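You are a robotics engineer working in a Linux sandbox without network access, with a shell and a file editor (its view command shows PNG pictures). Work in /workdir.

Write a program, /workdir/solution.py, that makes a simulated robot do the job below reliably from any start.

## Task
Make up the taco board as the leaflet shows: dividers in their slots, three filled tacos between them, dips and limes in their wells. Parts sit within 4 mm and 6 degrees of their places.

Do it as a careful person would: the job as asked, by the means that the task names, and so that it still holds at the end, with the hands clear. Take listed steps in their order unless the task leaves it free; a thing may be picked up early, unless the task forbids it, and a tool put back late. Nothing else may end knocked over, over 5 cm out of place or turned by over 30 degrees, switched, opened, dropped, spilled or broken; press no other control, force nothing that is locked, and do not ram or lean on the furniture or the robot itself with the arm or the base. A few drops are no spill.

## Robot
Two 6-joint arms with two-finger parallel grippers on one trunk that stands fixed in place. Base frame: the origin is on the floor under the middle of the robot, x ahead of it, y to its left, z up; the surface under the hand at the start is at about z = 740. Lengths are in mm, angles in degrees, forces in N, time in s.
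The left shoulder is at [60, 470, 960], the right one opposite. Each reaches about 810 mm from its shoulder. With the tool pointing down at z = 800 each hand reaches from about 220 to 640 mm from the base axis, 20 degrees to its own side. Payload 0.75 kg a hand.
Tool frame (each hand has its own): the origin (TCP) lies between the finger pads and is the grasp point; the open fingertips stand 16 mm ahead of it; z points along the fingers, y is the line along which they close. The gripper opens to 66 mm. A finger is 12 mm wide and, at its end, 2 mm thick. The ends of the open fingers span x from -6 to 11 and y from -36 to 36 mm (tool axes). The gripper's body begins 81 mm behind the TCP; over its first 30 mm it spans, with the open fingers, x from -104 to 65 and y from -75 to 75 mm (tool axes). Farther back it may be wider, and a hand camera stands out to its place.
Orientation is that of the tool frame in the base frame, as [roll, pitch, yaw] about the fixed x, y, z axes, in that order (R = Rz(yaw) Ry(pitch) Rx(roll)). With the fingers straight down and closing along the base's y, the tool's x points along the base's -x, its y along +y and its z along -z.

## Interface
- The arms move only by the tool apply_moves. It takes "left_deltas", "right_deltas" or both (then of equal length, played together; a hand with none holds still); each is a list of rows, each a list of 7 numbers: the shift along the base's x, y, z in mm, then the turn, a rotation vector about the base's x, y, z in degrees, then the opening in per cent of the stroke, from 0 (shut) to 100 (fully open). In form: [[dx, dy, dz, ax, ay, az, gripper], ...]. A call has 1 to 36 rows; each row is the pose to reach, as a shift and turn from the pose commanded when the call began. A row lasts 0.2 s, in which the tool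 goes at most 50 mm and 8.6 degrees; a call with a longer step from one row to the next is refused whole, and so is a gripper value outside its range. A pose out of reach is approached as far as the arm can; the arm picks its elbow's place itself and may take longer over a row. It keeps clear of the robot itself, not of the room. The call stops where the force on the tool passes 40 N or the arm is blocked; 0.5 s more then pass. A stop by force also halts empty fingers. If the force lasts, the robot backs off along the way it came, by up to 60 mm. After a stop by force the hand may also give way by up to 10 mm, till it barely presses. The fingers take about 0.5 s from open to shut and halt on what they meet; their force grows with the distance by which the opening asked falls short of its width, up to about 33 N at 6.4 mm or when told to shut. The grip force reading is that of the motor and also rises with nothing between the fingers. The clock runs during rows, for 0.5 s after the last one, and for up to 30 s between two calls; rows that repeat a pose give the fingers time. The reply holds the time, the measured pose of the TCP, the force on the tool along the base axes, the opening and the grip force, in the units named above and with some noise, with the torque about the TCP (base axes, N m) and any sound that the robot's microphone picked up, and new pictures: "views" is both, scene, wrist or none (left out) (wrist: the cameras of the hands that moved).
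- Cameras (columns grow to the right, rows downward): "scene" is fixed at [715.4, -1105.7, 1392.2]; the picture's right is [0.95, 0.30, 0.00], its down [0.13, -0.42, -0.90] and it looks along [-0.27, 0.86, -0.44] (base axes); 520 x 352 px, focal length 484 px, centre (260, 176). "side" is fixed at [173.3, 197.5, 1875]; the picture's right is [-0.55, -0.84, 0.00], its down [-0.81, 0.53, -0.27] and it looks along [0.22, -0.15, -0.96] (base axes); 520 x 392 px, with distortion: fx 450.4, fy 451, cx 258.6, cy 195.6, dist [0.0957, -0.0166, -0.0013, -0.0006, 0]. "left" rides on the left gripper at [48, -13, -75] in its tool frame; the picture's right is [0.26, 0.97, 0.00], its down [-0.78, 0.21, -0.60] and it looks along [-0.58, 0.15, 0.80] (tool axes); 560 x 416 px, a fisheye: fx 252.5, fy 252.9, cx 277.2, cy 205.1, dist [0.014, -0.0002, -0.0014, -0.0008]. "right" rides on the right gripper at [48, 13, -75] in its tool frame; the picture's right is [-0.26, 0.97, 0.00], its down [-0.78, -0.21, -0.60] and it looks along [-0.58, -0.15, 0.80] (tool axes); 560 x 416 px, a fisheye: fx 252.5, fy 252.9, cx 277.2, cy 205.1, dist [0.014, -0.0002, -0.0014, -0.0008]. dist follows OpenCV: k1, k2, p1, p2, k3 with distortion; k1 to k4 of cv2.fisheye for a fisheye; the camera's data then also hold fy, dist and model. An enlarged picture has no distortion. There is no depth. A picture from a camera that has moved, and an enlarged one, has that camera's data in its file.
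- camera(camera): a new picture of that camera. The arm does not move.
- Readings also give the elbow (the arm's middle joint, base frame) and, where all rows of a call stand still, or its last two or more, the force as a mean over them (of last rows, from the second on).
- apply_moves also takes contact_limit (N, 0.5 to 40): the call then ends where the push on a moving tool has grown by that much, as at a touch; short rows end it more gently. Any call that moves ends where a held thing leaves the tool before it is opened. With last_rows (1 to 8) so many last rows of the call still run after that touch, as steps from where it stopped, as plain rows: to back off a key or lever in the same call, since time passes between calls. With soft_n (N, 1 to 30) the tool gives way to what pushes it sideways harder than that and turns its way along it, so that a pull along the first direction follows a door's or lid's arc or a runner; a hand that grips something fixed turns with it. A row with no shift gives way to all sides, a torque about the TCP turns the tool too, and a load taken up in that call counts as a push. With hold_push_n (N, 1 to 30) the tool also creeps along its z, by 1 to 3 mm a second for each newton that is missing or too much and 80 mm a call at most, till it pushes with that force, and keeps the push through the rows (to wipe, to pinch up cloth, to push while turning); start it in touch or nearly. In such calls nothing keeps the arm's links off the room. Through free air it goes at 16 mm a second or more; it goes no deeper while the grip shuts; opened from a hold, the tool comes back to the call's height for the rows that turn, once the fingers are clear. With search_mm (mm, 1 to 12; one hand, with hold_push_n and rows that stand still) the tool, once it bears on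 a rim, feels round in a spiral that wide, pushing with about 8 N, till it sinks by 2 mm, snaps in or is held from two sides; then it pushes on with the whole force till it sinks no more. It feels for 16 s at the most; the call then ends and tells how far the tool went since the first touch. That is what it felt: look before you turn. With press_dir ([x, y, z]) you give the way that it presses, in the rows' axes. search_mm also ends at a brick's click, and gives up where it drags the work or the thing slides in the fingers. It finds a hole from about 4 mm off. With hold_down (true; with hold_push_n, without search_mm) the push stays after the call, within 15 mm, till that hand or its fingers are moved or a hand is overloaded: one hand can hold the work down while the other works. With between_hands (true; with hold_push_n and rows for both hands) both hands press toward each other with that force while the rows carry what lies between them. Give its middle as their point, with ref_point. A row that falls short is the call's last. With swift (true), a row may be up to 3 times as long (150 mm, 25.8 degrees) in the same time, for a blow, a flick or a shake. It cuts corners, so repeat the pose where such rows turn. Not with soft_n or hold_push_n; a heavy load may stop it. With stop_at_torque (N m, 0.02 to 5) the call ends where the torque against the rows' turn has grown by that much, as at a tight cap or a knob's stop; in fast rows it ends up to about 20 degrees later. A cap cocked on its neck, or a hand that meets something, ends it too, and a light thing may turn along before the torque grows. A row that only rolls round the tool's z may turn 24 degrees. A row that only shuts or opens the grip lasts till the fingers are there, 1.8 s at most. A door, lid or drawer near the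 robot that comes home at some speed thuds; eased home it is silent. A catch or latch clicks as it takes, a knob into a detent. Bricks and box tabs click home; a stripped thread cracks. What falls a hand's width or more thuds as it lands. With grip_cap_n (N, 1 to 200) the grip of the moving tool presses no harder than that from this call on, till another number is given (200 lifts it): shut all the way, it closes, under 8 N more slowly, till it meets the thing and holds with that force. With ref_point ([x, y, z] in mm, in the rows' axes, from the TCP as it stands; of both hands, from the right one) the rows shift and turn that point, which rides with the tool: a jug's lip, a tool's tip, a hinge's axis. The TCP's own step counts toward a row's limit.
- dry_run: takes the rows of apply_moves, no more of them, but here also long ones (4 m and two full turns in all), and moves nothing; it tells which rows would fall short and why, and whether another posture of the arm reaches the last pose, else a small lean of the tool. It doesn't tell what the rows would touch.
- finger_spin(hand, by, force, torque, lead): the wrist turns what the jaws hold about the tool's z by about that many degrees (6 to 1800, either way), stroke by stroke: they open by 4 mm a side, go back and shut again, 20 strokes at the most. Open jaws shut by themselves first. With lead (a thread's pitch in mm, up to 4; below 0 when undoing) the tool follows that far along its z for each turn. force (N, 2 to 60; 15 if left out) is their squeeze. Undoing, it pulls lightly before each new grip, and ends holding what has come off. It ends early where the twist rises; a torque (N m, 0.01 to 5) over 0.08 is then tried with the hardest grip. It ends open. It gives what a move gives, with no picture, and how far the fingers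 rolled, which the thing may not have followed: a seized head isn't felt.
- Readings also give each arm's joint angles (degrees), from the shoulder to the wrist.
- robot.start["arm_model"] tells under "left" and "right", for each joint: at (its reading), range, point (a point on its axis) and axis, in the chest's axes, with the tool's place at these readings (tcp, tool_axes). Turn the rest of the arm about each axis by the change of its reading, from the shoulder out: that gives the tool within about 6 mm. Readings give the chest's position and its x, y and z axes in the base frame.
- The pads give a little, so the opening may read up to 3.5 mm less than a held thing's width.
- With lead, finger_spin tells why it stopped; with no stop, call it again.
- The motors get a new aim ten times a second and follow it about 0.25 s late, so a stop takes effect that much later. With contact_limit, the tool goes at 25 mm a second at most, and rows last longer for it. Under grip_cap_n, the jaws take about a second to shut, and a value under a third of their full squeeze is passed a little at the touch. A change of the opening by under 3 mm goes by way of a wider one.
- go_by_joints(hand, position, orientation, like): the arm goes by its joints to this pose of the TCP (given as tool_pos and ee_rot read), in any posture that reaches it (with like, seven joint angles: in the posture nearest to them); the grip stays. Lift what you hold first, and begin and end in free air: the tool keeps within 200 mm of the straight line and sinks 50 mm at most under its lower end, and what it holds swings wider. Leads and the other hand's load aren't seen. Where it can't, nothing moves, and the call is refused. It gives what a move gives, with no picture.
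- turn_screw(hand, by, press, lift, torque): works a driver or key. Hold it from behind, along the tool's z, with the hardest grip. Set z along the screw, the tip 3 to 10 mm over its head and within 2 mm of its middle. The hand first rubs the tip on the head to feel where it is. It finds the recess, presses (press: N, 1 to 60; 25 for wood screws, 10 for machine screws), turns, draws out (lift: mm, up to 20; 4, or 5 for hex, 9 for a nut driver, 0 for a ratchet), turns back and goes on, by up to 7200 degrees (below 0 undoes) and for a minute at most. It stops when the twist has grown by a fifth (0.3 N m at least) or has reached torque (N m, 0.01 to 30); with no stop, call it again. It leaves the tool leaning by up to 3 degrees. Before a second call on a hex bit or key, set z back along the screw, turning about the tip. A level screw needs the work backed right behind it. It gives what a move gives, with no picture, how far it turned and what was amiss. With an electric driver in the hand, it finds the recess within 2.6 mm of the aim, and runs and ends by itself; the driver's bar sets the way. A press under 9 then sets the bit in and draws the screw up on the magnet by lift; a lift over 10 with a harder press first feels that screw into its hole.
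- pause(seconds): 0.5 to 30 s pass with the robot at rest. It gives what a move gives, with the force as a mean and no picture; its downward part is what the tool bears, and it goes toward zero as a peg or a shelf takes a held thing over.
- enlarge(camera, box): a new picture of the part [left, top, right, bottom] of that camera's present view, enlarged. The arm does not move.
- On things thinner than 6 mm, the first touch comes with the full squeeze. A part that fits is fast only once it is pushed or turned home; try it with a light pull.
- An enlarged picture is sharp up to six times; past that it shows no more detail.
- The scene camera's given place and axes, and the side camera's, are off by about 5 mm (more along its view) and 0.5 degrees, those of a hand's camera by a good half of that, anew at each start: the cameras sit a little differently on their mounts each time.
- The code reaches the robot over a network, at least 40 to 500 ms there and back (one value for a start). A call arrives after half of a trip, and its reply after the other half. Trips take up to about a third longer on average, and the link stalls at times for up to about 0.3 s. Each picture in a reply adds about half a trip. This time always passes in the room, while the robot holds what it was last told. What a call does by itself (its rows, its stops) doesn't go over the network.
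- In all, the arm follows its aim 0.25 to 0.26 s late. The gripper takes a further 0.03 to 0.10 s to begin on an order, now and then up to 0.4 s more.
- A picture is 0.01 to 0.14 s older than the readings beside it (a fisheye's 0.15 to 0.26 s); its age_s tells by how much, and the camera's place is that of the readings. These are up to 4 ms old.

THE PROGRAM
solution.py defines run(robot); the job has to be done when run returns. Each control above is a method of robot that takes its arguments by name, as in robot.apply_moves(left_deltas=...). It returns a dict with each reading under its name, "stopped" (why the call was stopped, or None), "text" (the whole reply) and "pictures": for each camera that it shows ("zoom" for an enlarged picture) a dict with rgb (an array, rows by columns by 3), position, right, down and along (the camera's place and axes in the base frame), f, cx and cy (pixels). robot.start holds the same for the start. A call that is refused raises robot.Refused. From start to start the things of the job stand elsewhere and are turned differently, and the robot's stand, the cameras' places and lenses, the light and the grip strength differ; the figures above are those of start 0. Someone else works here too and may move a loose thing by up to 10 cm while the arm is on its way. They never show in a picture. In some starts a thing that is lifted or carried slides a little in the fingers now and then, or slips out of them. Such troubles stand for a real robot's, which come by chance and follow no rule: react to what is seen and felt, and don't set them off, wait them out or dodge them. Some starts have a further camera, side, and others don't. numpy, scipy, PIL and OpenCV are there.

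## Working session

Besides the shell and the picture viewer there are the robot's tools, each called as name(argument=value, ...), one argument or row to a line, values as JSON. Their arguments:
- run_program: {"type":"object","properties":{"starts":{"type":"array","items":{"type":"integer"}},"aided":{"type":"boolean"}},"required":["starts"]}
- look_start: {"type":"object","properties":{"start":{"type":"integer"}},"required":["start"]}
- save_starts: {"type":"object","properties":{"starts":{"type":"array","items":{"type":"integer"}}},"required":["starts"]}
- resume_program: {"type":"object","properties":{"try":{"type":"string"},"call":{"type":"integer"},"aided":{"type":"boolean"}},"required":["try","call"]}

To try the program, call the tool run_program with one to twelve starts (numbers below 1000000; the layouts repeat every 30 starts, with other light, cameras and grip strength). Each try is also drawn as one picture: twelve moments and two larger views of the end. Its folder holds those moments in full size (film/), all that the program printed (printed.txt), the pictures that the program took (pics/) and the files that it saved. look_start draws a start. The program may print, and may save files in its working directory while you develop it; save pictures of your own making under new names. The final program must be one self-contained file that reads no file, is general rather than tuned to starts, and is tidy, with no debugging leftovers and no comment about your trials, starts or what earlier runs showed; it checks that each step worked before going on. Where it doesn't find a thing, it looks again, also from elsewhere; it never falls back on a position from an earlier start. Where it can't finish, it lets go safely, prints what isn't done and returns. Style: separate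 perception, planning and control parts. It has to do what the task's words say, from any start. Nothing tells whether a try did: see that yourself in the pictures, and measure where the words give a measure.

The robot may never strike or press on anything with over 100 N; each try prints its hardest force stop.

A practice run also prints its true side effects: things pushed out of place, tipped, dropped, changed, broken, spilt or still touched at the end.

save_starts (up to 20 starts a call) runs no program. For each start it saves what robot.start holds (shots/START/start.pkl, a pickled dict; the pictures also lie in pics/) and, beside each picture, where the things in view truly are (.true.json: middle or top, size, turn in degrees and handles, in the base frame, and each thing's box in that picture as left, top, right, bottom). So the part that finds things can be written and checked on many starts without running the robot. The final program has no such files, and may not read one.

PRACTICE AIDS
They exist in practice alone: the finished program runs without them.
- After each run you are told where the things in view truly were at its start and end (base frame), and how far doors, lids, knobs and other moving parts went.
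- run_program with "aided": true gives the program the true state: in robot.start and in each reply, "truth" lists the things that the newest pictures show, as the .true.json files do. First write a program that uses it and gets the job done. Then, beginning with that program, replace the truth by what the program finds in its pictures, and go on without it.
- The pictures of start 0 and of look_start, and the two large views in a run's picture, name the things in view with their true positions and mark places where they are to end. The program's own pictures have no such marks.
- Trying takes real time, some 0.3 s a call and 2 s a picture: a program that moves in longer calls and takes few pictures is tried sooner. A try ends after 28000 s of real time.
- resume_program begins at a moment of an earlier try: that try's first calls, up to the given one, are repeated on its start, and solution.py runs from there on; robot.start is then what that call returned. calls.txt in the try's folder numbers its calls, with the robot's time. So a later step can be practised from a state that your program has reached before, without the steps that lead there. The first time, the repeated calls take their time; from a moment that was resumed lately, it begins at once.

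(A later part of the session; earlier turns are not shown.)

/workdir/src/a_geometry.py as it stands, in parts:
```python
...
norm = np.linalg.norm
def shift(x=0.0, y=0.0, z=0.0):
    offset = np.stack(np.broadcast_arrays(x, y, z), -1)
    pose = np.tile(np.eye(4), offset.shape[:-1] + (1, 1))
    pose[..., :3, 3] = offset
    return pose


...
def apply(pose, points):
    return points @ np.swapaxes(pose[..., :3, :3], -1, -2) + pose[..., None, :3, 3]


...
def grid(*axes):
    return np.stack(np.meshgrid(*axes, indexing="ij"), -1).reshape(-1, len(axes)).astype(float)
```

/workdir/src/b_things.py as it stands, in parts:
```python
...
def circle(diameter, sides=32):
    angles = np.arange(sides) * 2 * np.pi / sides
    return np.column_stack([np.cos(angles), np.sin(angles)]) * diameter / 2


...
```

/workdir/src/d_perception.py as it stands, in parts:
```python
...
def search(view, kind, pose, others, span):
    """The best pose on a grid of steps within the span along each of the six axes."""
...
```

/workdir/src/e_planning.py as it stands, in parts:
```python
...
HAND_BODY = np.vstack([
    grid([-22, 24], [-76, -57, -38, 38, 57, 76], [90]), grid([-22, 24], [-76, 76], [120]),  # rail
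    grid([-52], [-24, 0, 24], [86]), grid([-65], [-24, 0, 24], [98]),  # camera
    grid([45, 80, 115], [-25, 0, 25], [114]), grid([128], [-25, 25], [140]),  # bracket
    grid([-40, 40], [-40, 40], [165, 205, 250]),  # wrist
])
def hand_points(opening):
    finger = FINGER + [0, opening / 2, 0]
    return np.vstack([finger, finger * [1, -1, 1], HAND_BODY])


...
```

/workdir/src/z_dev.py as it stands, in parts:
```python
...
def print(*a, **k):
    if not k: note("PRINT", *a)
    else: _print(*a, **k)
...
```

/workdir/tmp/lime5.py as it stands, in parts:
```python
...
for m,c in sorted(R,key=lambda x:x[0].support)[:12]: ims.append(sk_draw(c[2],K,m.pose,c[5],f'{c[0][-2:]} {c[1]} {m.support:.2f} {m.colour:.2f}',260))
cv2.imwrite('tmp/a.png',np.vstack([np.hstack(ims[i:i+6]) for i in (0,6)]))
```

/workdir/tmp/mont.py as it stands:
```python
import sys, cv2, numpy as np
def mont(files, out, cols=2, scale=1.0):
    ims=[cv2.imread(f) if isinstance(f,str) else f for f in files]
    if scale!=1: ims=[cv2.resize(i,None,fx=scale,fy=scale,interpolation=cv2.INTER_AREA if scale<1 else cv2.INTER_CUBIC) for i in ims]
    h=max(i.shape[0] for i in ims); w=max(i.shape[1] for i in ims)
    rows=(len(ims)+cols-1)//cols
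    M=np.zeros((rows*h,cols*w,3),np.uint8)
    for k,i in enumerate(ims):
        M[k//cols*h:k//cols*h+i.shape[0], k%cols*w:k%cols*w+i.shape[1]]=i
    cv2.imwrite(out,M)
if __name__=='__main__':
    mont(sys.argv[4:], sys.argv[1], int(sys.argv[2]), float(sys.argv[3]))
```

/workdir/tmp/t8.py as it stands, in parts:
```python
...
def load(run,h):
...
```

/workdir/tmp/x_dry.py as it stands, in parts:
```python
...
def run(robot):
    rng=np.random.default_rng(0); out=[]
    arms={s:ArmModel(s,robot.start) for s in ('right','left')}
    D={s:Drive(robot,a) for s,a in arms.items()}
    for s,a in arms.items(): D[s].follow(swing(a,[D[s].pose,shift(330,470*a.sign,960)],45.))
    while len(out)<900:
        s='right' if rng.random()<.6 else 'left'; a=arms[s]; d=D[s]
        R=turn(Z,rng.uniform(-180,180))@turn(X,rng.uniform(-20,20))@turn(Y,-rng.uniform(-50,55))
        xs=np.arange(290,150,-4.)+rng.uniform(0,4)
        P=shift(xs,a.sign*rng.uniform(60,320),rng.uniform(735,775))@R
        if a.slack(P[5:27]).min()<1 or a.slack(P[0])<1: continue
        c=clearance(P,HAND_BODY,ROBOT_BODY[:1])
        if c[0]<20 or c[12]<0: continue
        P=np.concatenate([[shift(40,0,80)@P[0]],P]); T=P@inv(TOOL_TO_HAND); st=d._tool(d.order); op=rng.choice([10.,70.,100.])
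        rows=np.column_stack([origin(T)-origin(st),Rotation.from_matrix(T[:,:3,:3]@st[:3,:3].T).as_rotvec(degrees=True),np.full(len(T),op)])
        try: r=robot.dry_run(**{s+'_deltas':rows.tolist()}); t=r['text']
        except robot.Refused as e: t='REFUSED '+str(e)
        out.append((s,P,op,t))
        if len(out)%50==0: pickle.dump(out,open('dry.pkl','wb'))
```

```bash
cd /workdir && export OMP_NUM_THREADS=1 && cat > tmp/dry1.py <<'E'
exec(open('/workdir/tmp/dev.py').read())
import re
D=pickle.load(open('runs/017_start91/dry.pkl','rb')); B=[];O=[];SD=[]
for s,P,op,t in D:
    m=re.search(r"\(row (\d+): the arm would meet the robot's body; short by ([\d.]+) mm and ([\d.]+)",t)
    if not m or int(m[1])<3: print(t[:60],t[-150:]); continue
    B.append(shift(float(m[2]))@P[int(m[1])-1]); O.append(op); SD.append(s)
B=np.array(B);O=np.array(O); print(len(B))
def sd(P):
    d=np.stack([P[...,0]-175,P[...,2]-832],-1); return norm(np.maximum(d,0),axis=-1)+np.minimum(d.max(-1),0)
if __name__=='__main__':
    S=sd(apply(B,HAND_BODY)); c=S.min(1); w=S.argmin(1)
    print(np.percentile(c,[0,5,25,50,75,95,100]))
    for i,n in Counter(w).most_common(): print(HAND_BODY[i],n,np.percentile(c[w==i],[0,10,50,90,100]),[np.median(c[(w==i)&(O==o)]).round(1).item() for o in (10,70,100)] if n>20 else '')
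E
python3 tmp/dry1.py
```

```text
left hand would fall short: row 1, 2, 3, 4, 5, 6, 7, 8, 9, 1 33, 34, 35, 36 (row 1: joint 6 at its end (1 is at the shoulder); short by 39.0 mm and 26.0 degrees; no clear posture reaches the last pose from here)
left hand would fall short: row 1, 2, 3, 4, 5, 6, 7, 8, 9, 1 33, 34, 35, 36 (row 1: joint 6 at its end (1 is at the shoulder); short by 66.0 mm and 29.0 degrees; no clear posture reaches the last pose from here)
left hand would fall short: row 1, 2, 3, 4, 5, 6, 7, 8, 9, 1 33, 34, 35, 36 (row 1: joint 6 at its end (1 is at the shoulder); short by 45.0 mm and 19.0 degrees; no clear posture reaches the last pose from here)
right hand would fall short: row 1, 2, 3, 4, 5, 6, 7, 8, 9,  33, 34, 35, 36 (row 1: joint 6 at its end (1 is at the shoulder); short by 65.0 mm and 25.0 degrees; no clear posture reaches the last pose from here)
right hand would fall short: row 1, 2, 3, 4, 5, 6, 7, 8, 9,  33, 34, 35, 36 (row 1: joint 6 at its end (1 is at the shoulder); short by 74.0 mm and 29.0 degrees; no clear posture reaches the last pose from here)
left hand would fall short: row 1, 2, 3, 4, 5, 6, 7, 8, 9, 1 33, 34, 35, 36 (row 1: joint 6 at its end (1 is at the shoulder); short by 53.0 mm and 35.0 degrees; no clear posture reaches the last pose from here)
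right hand would fall short: row 1, 2, 3, 4, 5, 6, 7, 8, 9,  33, 34, 35, 36 (row 1: joint 6 at its end (1 is at the shoulder); short by 38.0 mm and 31.0 degrees; no clear posture reaches the last pose from here)
left hand would fall short: row 1, 2, 3, 4, 5, 6, 7, 8, 9, 1 3, 34, 35, 36 (row 1: joint 6 at its end (1 is at the shoulder); short by 113.0 mm and 46.0 degrees; no clear posture reaches the last pose from here)
right hand would fall short: row 1, 2, 3, 4, 5, 6, 7, 8, 9,  33, 34, 35, 36 (row 1: joint 6 at its end (1 is at the shoulder); short by 31.0 mm and 25.0 degrees; no clear posture reaches the last pose from here)
left hand would fall short: row 1, 2, 3, 4, 5, 6, 7, 8, 9, 1 33, 34, 35, 36 (row 1: joint 6 at its end (1 is at the shoulder); short by 70.0 mm and 45.0 degrees; no clear posture reaches the last pose from here)
left hand would fall short: row 1, 2, 3, 4, 5, 6, 7, 8, 9, 1 33, 34, 35, 36 (row 1: joint 6 at its end (1 is at the shoulder); short by 39.0 mm and 23.0 degrees; no clear posture reaches the last pose from here)
right hand would fall short: row 1, 2, 3, 4, 5, 6, 7, 8, 9,  33, 34, 35, 36 (row 1: joint 6 at its end (1 is at the shoulder); short by 35.0 mm and 21.0 degrees; no clear posture reaches the last pose from here)
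right hand would fall short: row 1, 2, 3, 4, 5, 6, 7, 8, 9,  33, 34, 35, 36 (row 1: joint 6 at its end (1 is at the shoulder); short by 37.0 mm and 32.0 degrees; no clear posture reaches the last pose from here)
right hand would fall short: row 1, 2, 3, 4, 5, 6, 7, 8, 9,  3, 34, 35, 36 (row 1: joint 6 at its end (1 is at the shoulder); short by 101.0 mm and 52.0 degrees; no clear posture reaches the last pose from here)
right hand would fall short: row 1, 2, 3, 4, 5, 6, 7, 8, 9,  3, 34, 35, 36 (row 1: joint 6 at its end (1 is at the shoulder); short by 107.0 mm and 44.0 degrees; no clear posture reaches the last pose from here)
right hand would fall short: row 1, 2, 3, 4, 5, 6, 7, 8, 9,  33, 34, 35, 36 (row 1: joint 6 at its end (1 is at the shoulder); short by 38.0 mm and 26.0 degrees; no clear posture reaches the last pose from here)
left hand would fall short: row 1, 2, 3, 4, 5, 6, 7, 8, 9, 1 33, 34, 35, 36 (row 1: joint 6 at its end (1 is at the shoulder); short by 41.0 mm and 31.0 degrees; no clear posture reaches the last pose from here)
right hand would fall short: row 1, 2, 3, 4, 5, 6, 7, 8, 9,  33, 34, 35, 36 (row 1: joint 6 at its end (1 is at the shoulder); short by 87.0 mm and 39.0 degrees; no clear posture reaches the last pose from here)
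right hand would fall short: row 1, 2, 3, 4, 5, 6, 7, 8, 9,  33, 34, 35, 36 (row 1: joint 6 at its end (1 is at the shoulder); short by 20.0 mm and 14.0 degrees; no clear posture reaches the last pose from here)
left hand would fall short: row 1, 2, 3, 4, 5, 6, 7, 8, 9, 1 33, 34, 35, 36 (row 1: joint 6 at its end (1 is at the shoulder); short by 59.0 mm and 31.0 degrees; no clear posture reaches the last pose from here)
right hand would fall short: row 1, 2, 3, 4, 5, 6, 7, 8, 9,  33, 34, 35, 36 (row 1: joint 6 at its end (1 is at the shoulder); short by 77.0 mm and 47.0 degrees; no clear posture reaches the last pose from here)
left hand would fall short: row 1, 2, 3, 4, 5, 6, 7, 8, 9, 1 33, 34, 35, 36 (row 1: joint 6 at its end (1 is at the shoulder); short by 28.0 mm and 14.0 degrees; no clear posture reaches the last pose from here)
left hand would fall short: row 1, 2, 3, 4, 5, 6, 7, 8, 9, 1 33, 34, 35, 36 (row 1: joint 6 at its end (1 is at the shoulder); short by 60.0 mm and 33.0 degrees; no clear posture reaches the last pose from here)
right hand would fall short: row 1, 2, 3, 4, 5, 6, 7, 8, 9,  33, 34, 35, 36 (row 1: joint 6 at its end (1 is at the shoulder); short by 84.0 mm and 34.0 degrees; no clear posture reaches the last pose from here)
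right hand would fall short: row 1, 2, 3, 4, 5, 6, 7, 8, 9,  33, 34, 35, 36 (row 1: joint 6 at its end (1 is at the shoulder); short by 39.0 mm and 28.0 degrees; no clear posture reaches the last pose from here)
right hand would fall short: row 1, 2, 3, 4, 5, 6, 7, 8, 9,  3, 34, 35, 36 (row 1: joint 6 at its end (1 is at the shoulder); short by 116.0 mm and 50.0 degrees; no clear posture reaches the last pose from here)
right hand would fall short: row 1, 2, 3, 4, 5, 6, 7, 8, 9,  33, 34, 35, 36 (row 1: joint 6 at its end (1 is at the shoulder); short by 66.0 mm and 28.0 degrees; no clear posture reaches the last pose from here)
left hand would fall short: row 1, 2, 3, 4, 5, 6, 7, 8, 9, 1 33, 34, 35, 36 (row 1: joint 6 at its end (1 is at the shoulder); short by 37.0 mm and 19.0 degrees; no clear posture reaches the last pose from here)
left hand would fall short: row 1, 2, 3, 4, 5, 6, 7, 8, 9, 1 33, 34, 35, 36 (row 1: joint 6 at its end (1 is at the shoulder); short by 43.0 mm and 29.0 degrees; no clear posture reaches the last pose from here)
right hand would fall short: row 1, 2, 3, 4, 5, 6, 7, 8, 9,  33, 34, 35, 36 (row 1: joint 6 at its end (1 is at the shoulder); short by 39.0 mm and 27.0 degrees; no clear posture reaches the last pose from here)
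left hand would fall short: row 1, 2, 3, 4, 5, 6, 7, 8, 9, 1 33, 34, 35, 36 (row 1: joint 6 at its end (1 is at the shoulder); short by 55.0 mm and 33.0 degrees; no clear posture reaches the last pose from here)
left hand would fall short: row 1, 2, 3, 4, 5, 6, 7, 8, 9, 1 33, 34, 35, 36 (row 1: joint 6 at its end (1 is at the shoulder); short by 76.0 mm and 35.0 degrees; no clear posture reaches the last pose from here)
right hand would fall short: row 1, 2, 3, 4, 5, 6, 7, 8, 9,  33, 34, 35, 36 (row 1: joint 6 at its end (1 is at the shoulder); short by 43.0 mm and 25.0 degrees; no clear posture reaches the last pose from here)
right hand would fall short: row 1, 2, 3, 4, 5, 6, 7, 8, 9,  33, 34, 35, 36 (row 1: joint 6 at its end (1 is at the shoulder); short by 41.0 mm and 34.0 degrees; no clear posture reaches the last pose from here)
right hand would fall short: row 1, 2, 3, 4, 5, 6, 7, 8, 9,  33, 34, 35, 36 (row 1: joint 6 at its end (1 is at the shoulder); short by 49.0 mm and 26.0 degrees; no clear posture reaches the last pose from here)
right hand would fall short: row 1, 2, 3, 4, 5, 6, 7, 8, 9,  3, 34, 35, 36 (row 1: joint 6 at its end (1 is at the shoulder); short by 119.0 mm and 52.0 degrees; no clear posture reaches the last pose from here)
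left hand would fall short: row 1, 2, 3, 4, 5, 6, 7, 8, 9, 1 33, 34, 35, 36 (row 1: joint 6 at its end (1 is at the shoulder); short by 35.0 mm and 17.0 degrees; no clear posture reaches the last pose from here)
left hand would fall short: row 1, 2, 3, 4, 5, 6, 7, 8, 9, 1 33, 34, 35, 36 (row 1: joint 6 at its end (1 is at the shoulder); short by 43.0 mm and 18.0 degrees; no clear posture reaches the last pose from here)
left hand would fall short: row 1, 2, 3, 4, 5, 6, 7, 8, 9, 1 33, 34, 35, 36 (row 1: joint 6 at its end (1 is at the shoulder); short by 91.0 mm and 40.0 degrees; no clear posture reaches the last pose from here)
left hand would fall short: row 1, 2, 3, 4, 5, 6, 7, 8, 9, 1 33, 34, 35, 36 (row 1: joint 6 at its end (1 is at the shoulder); short by 36.0 mm and 28.0 degrees; no clear posture reaches the last pose from here)
right hand would fall short: row 1, 2, 3, 4, 5, 6, 7, 8, 9,  33, 34, 35, 36 (row 1: joint 6 at its end (1 is at the shoulder); short by 52.0 mm and 18.0 degrees; no clear posture reaches the last pose from here)
left hand would fall short: row 1, 2, 3, 4, 5, 6, 7, 8, 9, 1 33, 34, 35, 36 (row 1: joint 6 at its end (1 is at the shoulder); short by 37.0 mm and 26.0 degrees; no clear posture reaches the last pose from here)
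right hand would fall short: row 1, 2, 3, 4, 5, 6, 7, 8, 9,  33, 34, 35, 36 (row 1: joint 6 at its end (1 is at the shoulder); short by 31.0 mm and 13.0 degrees; no clear posture reaches the last pose from here)
right hand would fall short: row 1, 2, 3, 4, 5, 6, 7, 8, 9,  33, 34, 35, 36 (row 1: joint 6 at its end (1 is at the shoulder); short by 25.0 mm and 20.0 degrees; no clear posture reaches the last pose from here)
right hand would fall short: row 1, 2, 3, 4, 5, 6, 7, 8, 9,  33, 34, 35, 36 (row 1: joint 6 at its end (1 is at the shoulder); short by 79.0 mm and 34.0 degrees; no clear posture reaches the last pose from here)
right hand would fall short: row 1, 2, 3, 4, 5, 6, 7, 8, 9,  33, 34, 35, 36 (row 1: joint 6 at its end (1 is at the shoulder); short by 88.0 mm and 46.0 degrees; no clear posture reaches the last pose from here)
right hand would fall short: row 1, 2, 3, 4, 5, 6, 7, 8, 9,  33, 34, 35, 36 (row 1: joint 6 at its end (1 is at the shoulder); short by 27.0 mm and 20.0 degrees; no clear posture reaches the last pose from here)
left hand would fall short: row 2, 3, 4, 5, 6, 7, 8, 9, 10,   33, 34, 35, 36 (row 2: joint 6 at its end (1 is at the shoulder); short by 58.0 mm and 1.0 degrees; no clear posture reaches the last pose from here)
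right hand would fall short: row 1, 2, 3, 4, 5, 6, 7, 8, 9,  33, 34, 35, 36 (row 1: joint 6 at its end (1 is at the shoulder); short by 59.0 mm and 28.0 degrees; no clear posture reaches the last pose from here)
right hand would fall short: row 1, 2, 3, 4, 5, 6, 7, 8, 9,  33, 34, 35, 36 (row 1: joint 6 at its end (1 is at the shoulder); short by 33.0 mm and 19.0 degrees; no clear posture reaches the last pose from here)
right hand would fall short: row 1, 2, 3, 4, 5, 6, 7, 8, 9,  33, 34, 35, 36 (row 1: joint 6 at its end (1 is at the shoulder); short by 68.0 mm and 37.0 degrees; no clear posture reaches the last pose from here)
left hand would fall short: row 1, 2, 3, 4, 5, 6, 7, 8, 9, 1 33, 34, 35, 36 (row 1: joint 6 at its end (1 is at the shoulder); short by 64.0 mm and 22.0 degrees; no clear posture reaches the last pose from here)
right hand would fall short: row 1, 2, 3, 4, 5, 6, 7, 8, 9,  3, 34, 35, 36 (row 1: joint 6 at its end (1 is at the shoulder); short by 106.0 mm and 44.0 degrees; no clear posture reaches the last pose from here)
left hand would fall short: row 1, 2, 3, 4, 5, 6, 7, 8, 9, 1 33, 34, 35, 36 (row 1: joint 6 at its end (1 is at the shoulder); short by 37.0 mm and 28.0 degrees; no clear posture reaches the last pose from here)
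left hand would fall short: row 1, 2, 3, 4, 5, 6, 7, 8, 9, 1 33, 34, 35, 36 (row 1: joint 6 at its end (1 is at the shoulder); short by 57.0 mm and 28.0 degrees; no clear posture reaches the last pose from here)
left hand would fall short: row 1, 2, 3, 4, 5, 6, 7, 8, 9, 1  33, 34, 35, 36 (row 1: joint 6 at its end (1 is at the shoulder); short by 16.0 mm and 9.0 degrees; no clear posture reaches the last pose from here)
right hand would fall short: row 1, 2, 3, 4, 5, 6, 7, 8, 9,  33, 34, 35, 36 (row 1: joint 6 at its end (1 is at the shoulder); short by 32.0 mm and 17.0 degrees; no clear posture reaches the last pose from here)
right hand would fall short: row 1, 2, 3, 4, 5, 6, 7, 8, 9,  33, 34, 35, 36 (row 1: joint 6 at its end (1 is at the shoulder); short by 82.0 mm and 35.0 degrees; no clear posture reaches the last pose from here)
left hand would fall short: row 1, 2, 3, 4, 5, 6, 7, 8, 9, 1 33, 34, 35, 36 (row 1: joint 6 at its end (1 is at the shoulder); short by 73.0 mm and 30.0 degrees; no clear posture reaches the last pose from here)
right hand would fall short: row 1, 2, 3, 4, 5, 6, 7, 8, 9,  33, 34, 35, 36 (row 1: joint 6 at its end (1 is at the shoulder); short by 67.0 mm and 38.0 degrees; no clear posture reaches the last pose from here)
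left hand would fall short: row 1, 2, 3, 4, 5, 6, 7, 8, 9, 1 33, 34, 35, 36 (row 1: joint 6 at its end (1 is at the shoulder); short by 85.0 mm and 41.0 degrees; no clear posture reaches the last pose from here)
left hand would fall short: row 1, 2, 3, 4, 5, 6, 7, 8, 9, 1 3, 34, 35, 36 (row 1: joint 6 at its end (1 is at the shoulder); short by 101.0 mm and 52.0 degrees; no clear posture reaches the last pose from here)
left hand would fall short: row 1, 2, 3, 4, 5, 6, 7, 8, 9, 1 3, 34, 35, 36 (row 1: joint 6 at its end (1 is at the shoulder); short by 108.0 mm and 42.0 degrees; no clear posture reaches the last pose from here)
left hand would fall short: row 1, 2, 3, 4, 5, 6, 7, 8, 9, 1 33, 34, 35, 36 (row 1: joint 6 at its end (1 is at the shoulder); short by 51.0 mm and 26.0 degrees; no clear posture reaches the last pose from here)
right hand would fall short: row 1, 2, 3, 4, 5, 6, 7, 8, 9,  33, 34, 35, 36 (row 1: joint 6 at its end (1 is at the shoulder); short by 71.0 mm and 30.0 degrees; no clear posture reaches the last pose from here)
right hand would fall short: row 1, 2, 3, 4, 5, 6, 7, 8, 9,  33, 34, 35, 36 (row 1: joint 6 at its end (1 is at the shoulder); short by 32.0 mm and 20.0 degrees; no clear posture reaches the last pose from here)
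right hand would fall short: row 1, 2, 3, 4, 5, 6, 7, 8, 9,  33, 34, 35, 36 (row 1: joint 6 at its end (1 is at the shoulder); short by 62.0 mm and 25.0 degrees; no clear posture reaches the last pose from here)
right hand would fall short: row 1, 2, 3, 4, 5, 6, 7, 8, 9,  33, 34, 35, 36 (row 1: joint 6 at its end (1 is at the shoulder); short by 48.0 mm and 35.0 degrees; no clear posture reaches the last pose from here)
right hand would fall short: row 1, 2, 3, 4, 5, 6, 7, 8, 9,  33, 34, 35, 36 (row 1: joint 6 at its end (1 is at the shoulder); short by 46.0 mm and 26.0 degrees; no clear posture reaches the last pose from here)
right hand would fall short: row 1, 2, 3, 4, 5, 6, 7, 8, 9,  33, 34, 35, 36 (row 1: joint 6 at its end (1 is at the shoulder); short by 75.0 mm and 35.0 degrees; no clear posture reaches the last pose from here)
right hand would fall short: row 1, 2, 3, 4, 5, 6, 7, 8, 9,  33, 34, 35, 36 (row 1: joint 6 at its end (1 is at the shoulder); short by 48.0 mm and 28.0 degrees; no clear posture reaches the last pose from here)
left hand would fall short: row 1, 2, 3, 4, 5, 6, 7, 8, 9, 1 33, 34, 35, 36 (row 1: joint 6 at its end (1 is at the shoulder); short by 94.0 mm and 41.0 degrees; no clear posture reaches the last pose from here)
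right hand would fall short: row 1, 2, 3, 4, 5, 6, 7, 8, 9,  33, 34, 35, 36 (row 1: joint 6 at its end (1 is at the shoulder); short by 58.0 mm and 29.0 degrees; no clear posture reaches the last pose from here)
827
[-3.47  2.3   8.26 16.38 25.88 40.75 67.43]
[-22. -76.  90.] 155 [ 0.2   3.67 13.62 28.96 49.41] [13.0, 11.9, 16.4]
[24. 76. 90.] 138 [-1.53  4.46 15.17 33.83 63.31] [21.0, 13.2, 14.5]
[-22.  76.  90.] 135 [-1.57  3.39 14.39 31.74 51.9 ] [14.4, 18.1, 9.9]
[ 24. -76.  90.] 115 [-0.25  4.61 15.15 36.46 59.54] [15.1, 15.3, 15.7]
[-52.  24.  86.] 75 [-3.47  3.92 14.86 32.99 54.69] [14.6, 10.6, 21.1]
[-52. -24.  86.] 74 [-3.27  4.27 15.79 33.15 44.2 ] [15.0, 9.1, 20.8]
[24. 57. 90.] 25 [12.31 17.64 25.96 37.75 51.38] [20.7, 30.5, 32.1]
[ 24. -57.  90.] 22 [14.95 19.32 28.43 41.87 60.35] [26.7, 31.8, 25.8]
[-22. -57.  90.] 14 [15.26 16.5  21.6  31.6  34.86] 
[24. 38. 90.] 10 [29.3  30.43 39.89 59.7  67.43] 
[-65.  24.  98.] 9 [ 2.98  5.8  11.95 17.01 18.04] 
[-65. -24.  98.] 9 [ 1.75  2.92  5.69 12.34 12.75] 
[115.   0. 114.] 8 [10.16 13.37 19.4  28.83 29.99] 
[-22.  57.  90.] 8 [12.56 14.88 26.82 34.89 37.57] 
[-52.   0.  86.] 8 [ 5.94 11.06 21.26 29.96 31.97] 
[ 24. -38.  90.] 8 [16.09 20.93 33.08 41.4  42.18] 
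[115.  25. 114.] 5 [ 8.78 11.15 21.56 26.54 27.34] 
[115. -25. 114.] 5 [ 1.43  6.46 15.65 23.71 25.22] 
[-65.   0.  98.] 3 [5.25 5.27 5.33 5.58 5.64] 
[ 80.  25. 114.] 1 [27.13 27.13 27.13 27.13 27.13] 
```

```bash
cd /workdir && export OMP_NUM_THREADS=1 && sed -i 's/print(t\[:60\],t\[-150:\]); continue/continue/' tmp/dry1.py && cat > tmp/dry2.py <<'E'
__name__='x'; exec(open('/workdir/tmp/dry1.py').read())
xs=np.arange(-170,190,2.); ys=np.arange(-150,151,2.); ims=[]
for z in (10,25,40,55,70,85,100,115,130,150):
    P=grid(xs,ys,[z]); m=np.full(len(P),99.)
    for b in B:
        Q=apply(b,P); d=np.stack([Q[:,0]-175,np.maximum(Q[:,2]-832,800-Q[:,2])],-1); m=np.minimum(m,norm(np.maximum(d,0),axis=-1)+np.minimum(d.max(-1),0))
    m=m.reshape(len(xs),len(ys)); im=np.dstack([np.where(m>0,120+(m//10%2)*60,0)]*3).astype(np.uint8); im=cv2.resize(im,None,fx=2,fy=2,interpolation=0)
    for g in range(-150,151,50): im[g+170,:,1]=90; im[:,g+150,1]=90
    for p in hand_points(46):
        if abs(p[2]-z)<8: cv2.circle(im,(int(p[1]+150),int(p[0]+170)),2,(0,0,255),-1)
    cv2.putText(im,str(z),(2,14),0,.5,(255,255,255)); ims.append(im)
mont(ims,'tmp/a.png',5)
E
python3 tmp/dry2.py
```

```text
827
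```

View /workdir/tmp/a.png

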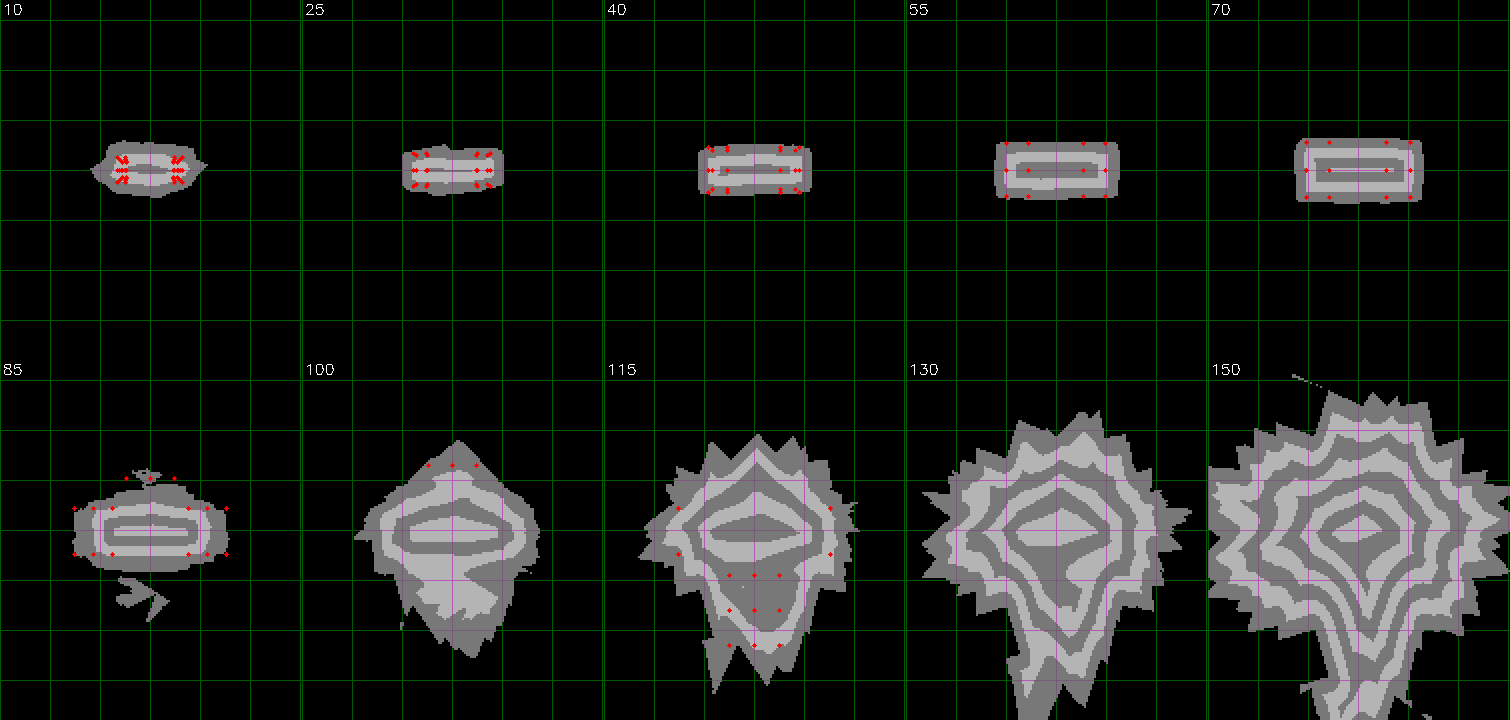

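```bash
cd /workdir && export OMP_NUM_THREADS=1 && cat > tmp/dry3.py <<'E'
__name__='x'; exec(open('/workdir/tmp/dry1.py').read())
H=hand_points(66)
def sd(P,x0=175,z1=832,z0=700):
    d=np.stack([P[...,0]-x0,np.maximum(P[...,2]-z1,z0-P[...,2])],-1); return norm(np.maximum(d,0),axis=-1)+np.minimum(d.max(-1),0)
for z1 in (826,829,832,835,838,841): 
    c=sd(apply(B,H),z1=z1).min(1); print(z1,np.percentile(c,[0,5,25,50,75,95,100]))
S=sd(apply(B,H)); c=S.min(1); w=S.argmin(1); A=[tuple((H[i]*[1,np.sign(H[i][1]),1]).round().tolist()) for i in w]
for a,n in Counter(A).most_common(16):
    m=np.array([x==a for x in A]); print(a,n,np.percentile(c[m],[0,10,50,90,100]).round(1),[np.median(c[m&(O==o)]).round(1).item() for o in (10,70,100)] if n>30 else '')
E
python3 tmp/dry3.py
```

```text
827
826 [-9.96  0.19  1.86  2.89  4.29  7.3  11.31]
829 [-9.96 -0.04  1.75  2.66  3.88  6.86  9.12]
832 [-9.96 -0.27  1.53  2.41  3.49  6.1   8.72]
835 [-9.96 -0.41  1.28  2.17  3.13  5.31  8.03]
838 [-9.96 -1.61  0.98  1.98  2.82  5.    7.8 ]
841 [-9.96 -2.83  0.56  1.75  2.68  4.44  7.8 ]
(-27.0, 60.0, 58.0) 215 [0.9 1.7 2.7 4.3 7. ] [2.9, 2.6, 2.8]
(27.0, 60.0, 58.0) 150 [-0.9  0.4  1.8  3.5  7.7] [1.7, 1.8, 1.9]
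(-28.0, 62.0, 70.0) 102 [0.2 1.  2.3 3.6 8.7] [2.4, 2.2, 2.6]
(6.0, 36.0, 0.0) 68 [-10.   -3.8   0.9   2.8   4.3] [0.5, 1.0, 1.6]
(28.0, 62.0, 70.0) 62 [0.3 0.9 1.7 2.8 3.7] [1.7, 2.0, 1.5]
(-6.0, 36.0, 0.0) 62 [-7.8 -0.5  4.6  7.3  7.8] [5.0, 5.3, 3.8]
(-22.0, 76.0, 90.0) 37 [-1.6  0.3  2.2  4.5  7.8] [2.8, 2.2, 2.1]
(-23.0, 55.0, 47.0) 30 [0.1 1.6 3.1 4.9 5.1] 
(23.0, 55.0, 47.0) 27 [0.3 1.7 3.3 4.9 5.6] 
(24.0, 76.0, 90.0) 26 [-1.5 -0.3  3.8  5.8  6.1] 
(-52.0, 24.0, 86.0) 23 [-3.5 -0.2  4.5  7.9  8.3] 
(-65.0, 24.0, 98.0) 7 [1.7 2.5 5.1 8.1 8.1] 
(20.0, 51.0, 38.0) 5 [1.3 1.3 2.4 4.9 4.9] 
(-20.0, 51.0, 38.0) 3 [3.2 3.3 3.5 3.8 3.9] 
(-65.0, 0.0, 98.0) 3 [5.3 5.3 5.3 5.6 5.6] 
(0.0, 62.0, 70.0) 2 [3.1 3.2 3.4 3.7 3.8] 
```

```bash
cd /workdir && sed -e 's/while len(out)<900:/for d in D.values(): d.set_fingers(20.0); d.set_fingers(20.0)\n    while len(out)<150:/' tmp/x_dry.py > tmp/x_dry2.py && cat src/[a-f]_*.py tmp/x_dry2.py | grep -v '#DEV' > solution.py && python3 -m py_compile solution.py
```

```text
(no output)
```

run_program(
  starts=[57],
  aided=true,
)

```text
start 57: the program ran to its end; ended at 68 s after 156 calls; force stops 0; side effects: none; picture: runs/018_start57/film.png
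truly, at the start (base frame, mm): taco board middle [415.0, 148.0, 752.0], turned -93.0 degrees; taco divider middle [309.0, 568.0, 766.0], turned -90.0 degrees; taco divider middle [309.0, 508.0, 766.0], turned -90.0 degrees; taco divider middle [295.0, 444.0, 766.0], turned 144.0 degrees; taco divider middle [309.0, 388.0, 766.0], turned -90.0 degrees; stand-up shell middle [469.0, 563.0, 774.0], turned -90.0 degrees; taco meat portion middle [473.0, -232.0, 754.0], turned 94.0 degrees; cheese stick middle [234.0, 152.0, 746.0], turned -113.0 degrees; tomato slice middle [237.0, 76.0, 746.0], turned -104.0 degrees; stand-up shell middle [479.0, 462.0, 774.0], turned 93.0 degrees; taco meat portion middle [497.0, -134.0, 754.0], turned -90.0 degrees; cheese stick middle [238.0, -5.0, 746.0], turned 83.0 degrees; avocado slice middle [396.0, -198.0, 750.0], turned -180.0 degrees; stand-up shell middle [469.0, 393.0, 774.0], turned -90.0 degrees; taco meat portion middle [497.0, -190.0, 754.0], turned -90.0 degrees; cheese stick middle [198.0, -170.0, 746.0], turned -179.0 degrees
truly, at the end (base frame, mm): taco board middle [415.0, 148.0, 752.0], turned -93.0 degrees; taco divider middle [309.0, 568.0, 766.0], turned -90.0 degrees; taco divider middle [309.0, 508.0, 766.0], turned -90.0 degrees; taco divider middle [295.0, 444.0, 766.0], turned 144.0 degrees; taco divider middle [309.0, 388.0, 766.0], turned -90.0 degrees; stand-up shell middle [469.0, 563.0, 774.0], turned -90.0 degrees; taco meat portion middle [473.0, -232.0, 754.0], turned 94.0 degrees; cheese stick middle [234.0, 152.0, 746.0], turned -113.0 degrees; tomato slice middle [237.0, 76.0, 746.0], turned -104.0 degrees; stand-up shell middle [479.0, 462.0, 774.0], turned 93.0 degrees; taco meat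 portion middle [497.0, -134.0, 754.0], turned -90.0 degrees; cheese stick middle [238.0, -5.0, 746.0], turned 83.0 degrees; avocado slice middle [396.0, -198.0, 750.0], turned -180.0 degrees; stand-up shell middle [469.0, 393.0, 774.0], turned -90.0 degrees; taco meat portion middle [497.0, -190.0, 754.0], turned -90.0 degrees; cheese stick middle [198.0, -170.0, 746.0], turned -179.0 degrees
```

```bash
cd /workdir && export OMP_NUM_THREADS=1 && cat > tmp/dry4.py <<'E'
__name__='x'; exec(open('/workdir/tmp/dry1.py').read().replace('017_start91','018_start57'))
for o in (66,20): print(o,np.percentile(sd(apply(B,hand_points(o))).min(1),[0,5,25,50,75,95,100]))
H=hand_points(20); S=sd(apply(B,H)); c=S.min(1); w=S.argmin(1); A=[tuple((H[i]*[1,np.sign(H[i][1]),1]).round().tolist()) for i in w]
for a,n in Counter(A).most_common(9):
    m=np.array([x==a for x in A]); print(a,n,np.percentile(c[m],[0,10,50,90,100]).round(1))
E
python3 tmp/dry4.py; cat tmp/q1.py
```

```text
143
66 [-20.48 -17.04 -13.37  -9.21  -2.66   2.67   8.13]
20 [-6.63 -1.44  1.72  2.45  3.35  5.72  8.41]
(-27.0, 37.0, 58.0) 28 [1.7 2.1 2.9 4.7 5.1]
(27.0, 37.0, 58.0) 23 [0.6 1.2 2.  3.1 4.3]
(6.0, 12.0, 0.0) 17 [-6.6 -5.1 -0.1  2.9  3.7]
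(28.0, 39.0, 70.0) 14 [1.1 1.5 2.  3.  3.4]
(-22.0, 76.0, 90.0) 11 [-1.2 -0.7  3.   5.7  8.4]
(-52.0, 24.0, 86.0) 11 [-0.9  1.   2.1  6.6  8. ]
(-28.0, 39.0, 70.0) 10 [1.5 1.7 2.6 3.6 4. ]
(24.0, 76.0, 90.0) 7 [-0.3  0.1  2.7  6.2  7.2]
(-6.0, 12.0, 0.0) 6 [1.7 2.7 4.6 6.7 7.2]
from dev import *
LAY=pickle.load(open('tmp/layouts.pkl','rb')); st=pickle.load(open('shots/0/start.pkl','rb')); arms=[ArmModel(s,st) for s in('left','right')]
for n in map(int,sys.argv[1:]):
    rng=np.random.default_rng(n)
    for a in arms: a.errors=rng.normal(size=15)*ERROR_SPREAD*.7
    T=[Thing(KN[k],p) for k,p in LAY[n%30]]; B=T[0].pose; o=[]; t0=time.time(); steps=leaflet_steps()
    sc=Scene([p for s in steps for p in s]); sc.set_board(B); sc.furniture+=[t for t in T[1:] if t.kind not in GRIPS and t.kind is not BEAM]; sc.loose=[t for t in T if t.kind in GRIPS]
    sc.bare=grid(np.arange(250,500,24),np.arange(-216,217,24),[TABLE]); P=Planner(arms,sc)
    for step in steps:
        o.append('|')
        for pl in step:
            for k in range(4):
                if not [t for t in sc.loose if t.kind is pl.kind]: break
                m=P.next_move(pl)
                if m is None: o.append('FAIL'); break
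                lean=np.degrees(np.arcsin(m.grasp[2,0])); sk='d%.0f'%norm(origin(m.goal)-origin(m.part.pose)) if m.hold is None else '~' if abs(m.grasp[2,1])>.01 or (pl.kind.period and abs(m.grasp[0,1])>.01) else ''
                o.append(f"{m.arm.side[0].upper() if m.final else m.arm.side[0]}{lean:.0f}{sk}{'t' if m.goal[2,3]<741 else ''}"+(f"({m.cost:.0f})" if m.cost>(6 if m.final else 9) else '')); m.part.pose=m.goal
                if m.final:
                    if pl.kind is MEAT:
                        m.part.pose=m.goal@shift(3,2.5); c=P.next_move(pl).cost; m.part.pose=m.goal
                        if c>6: o.append(f'n{c:.0f}')
                    sc.loose.remove(m.part); sc.placed[pl]=m.part; break
    print(n,origin(B)[:2].round(),*o,round(time.time()-t0),flush=True)
```

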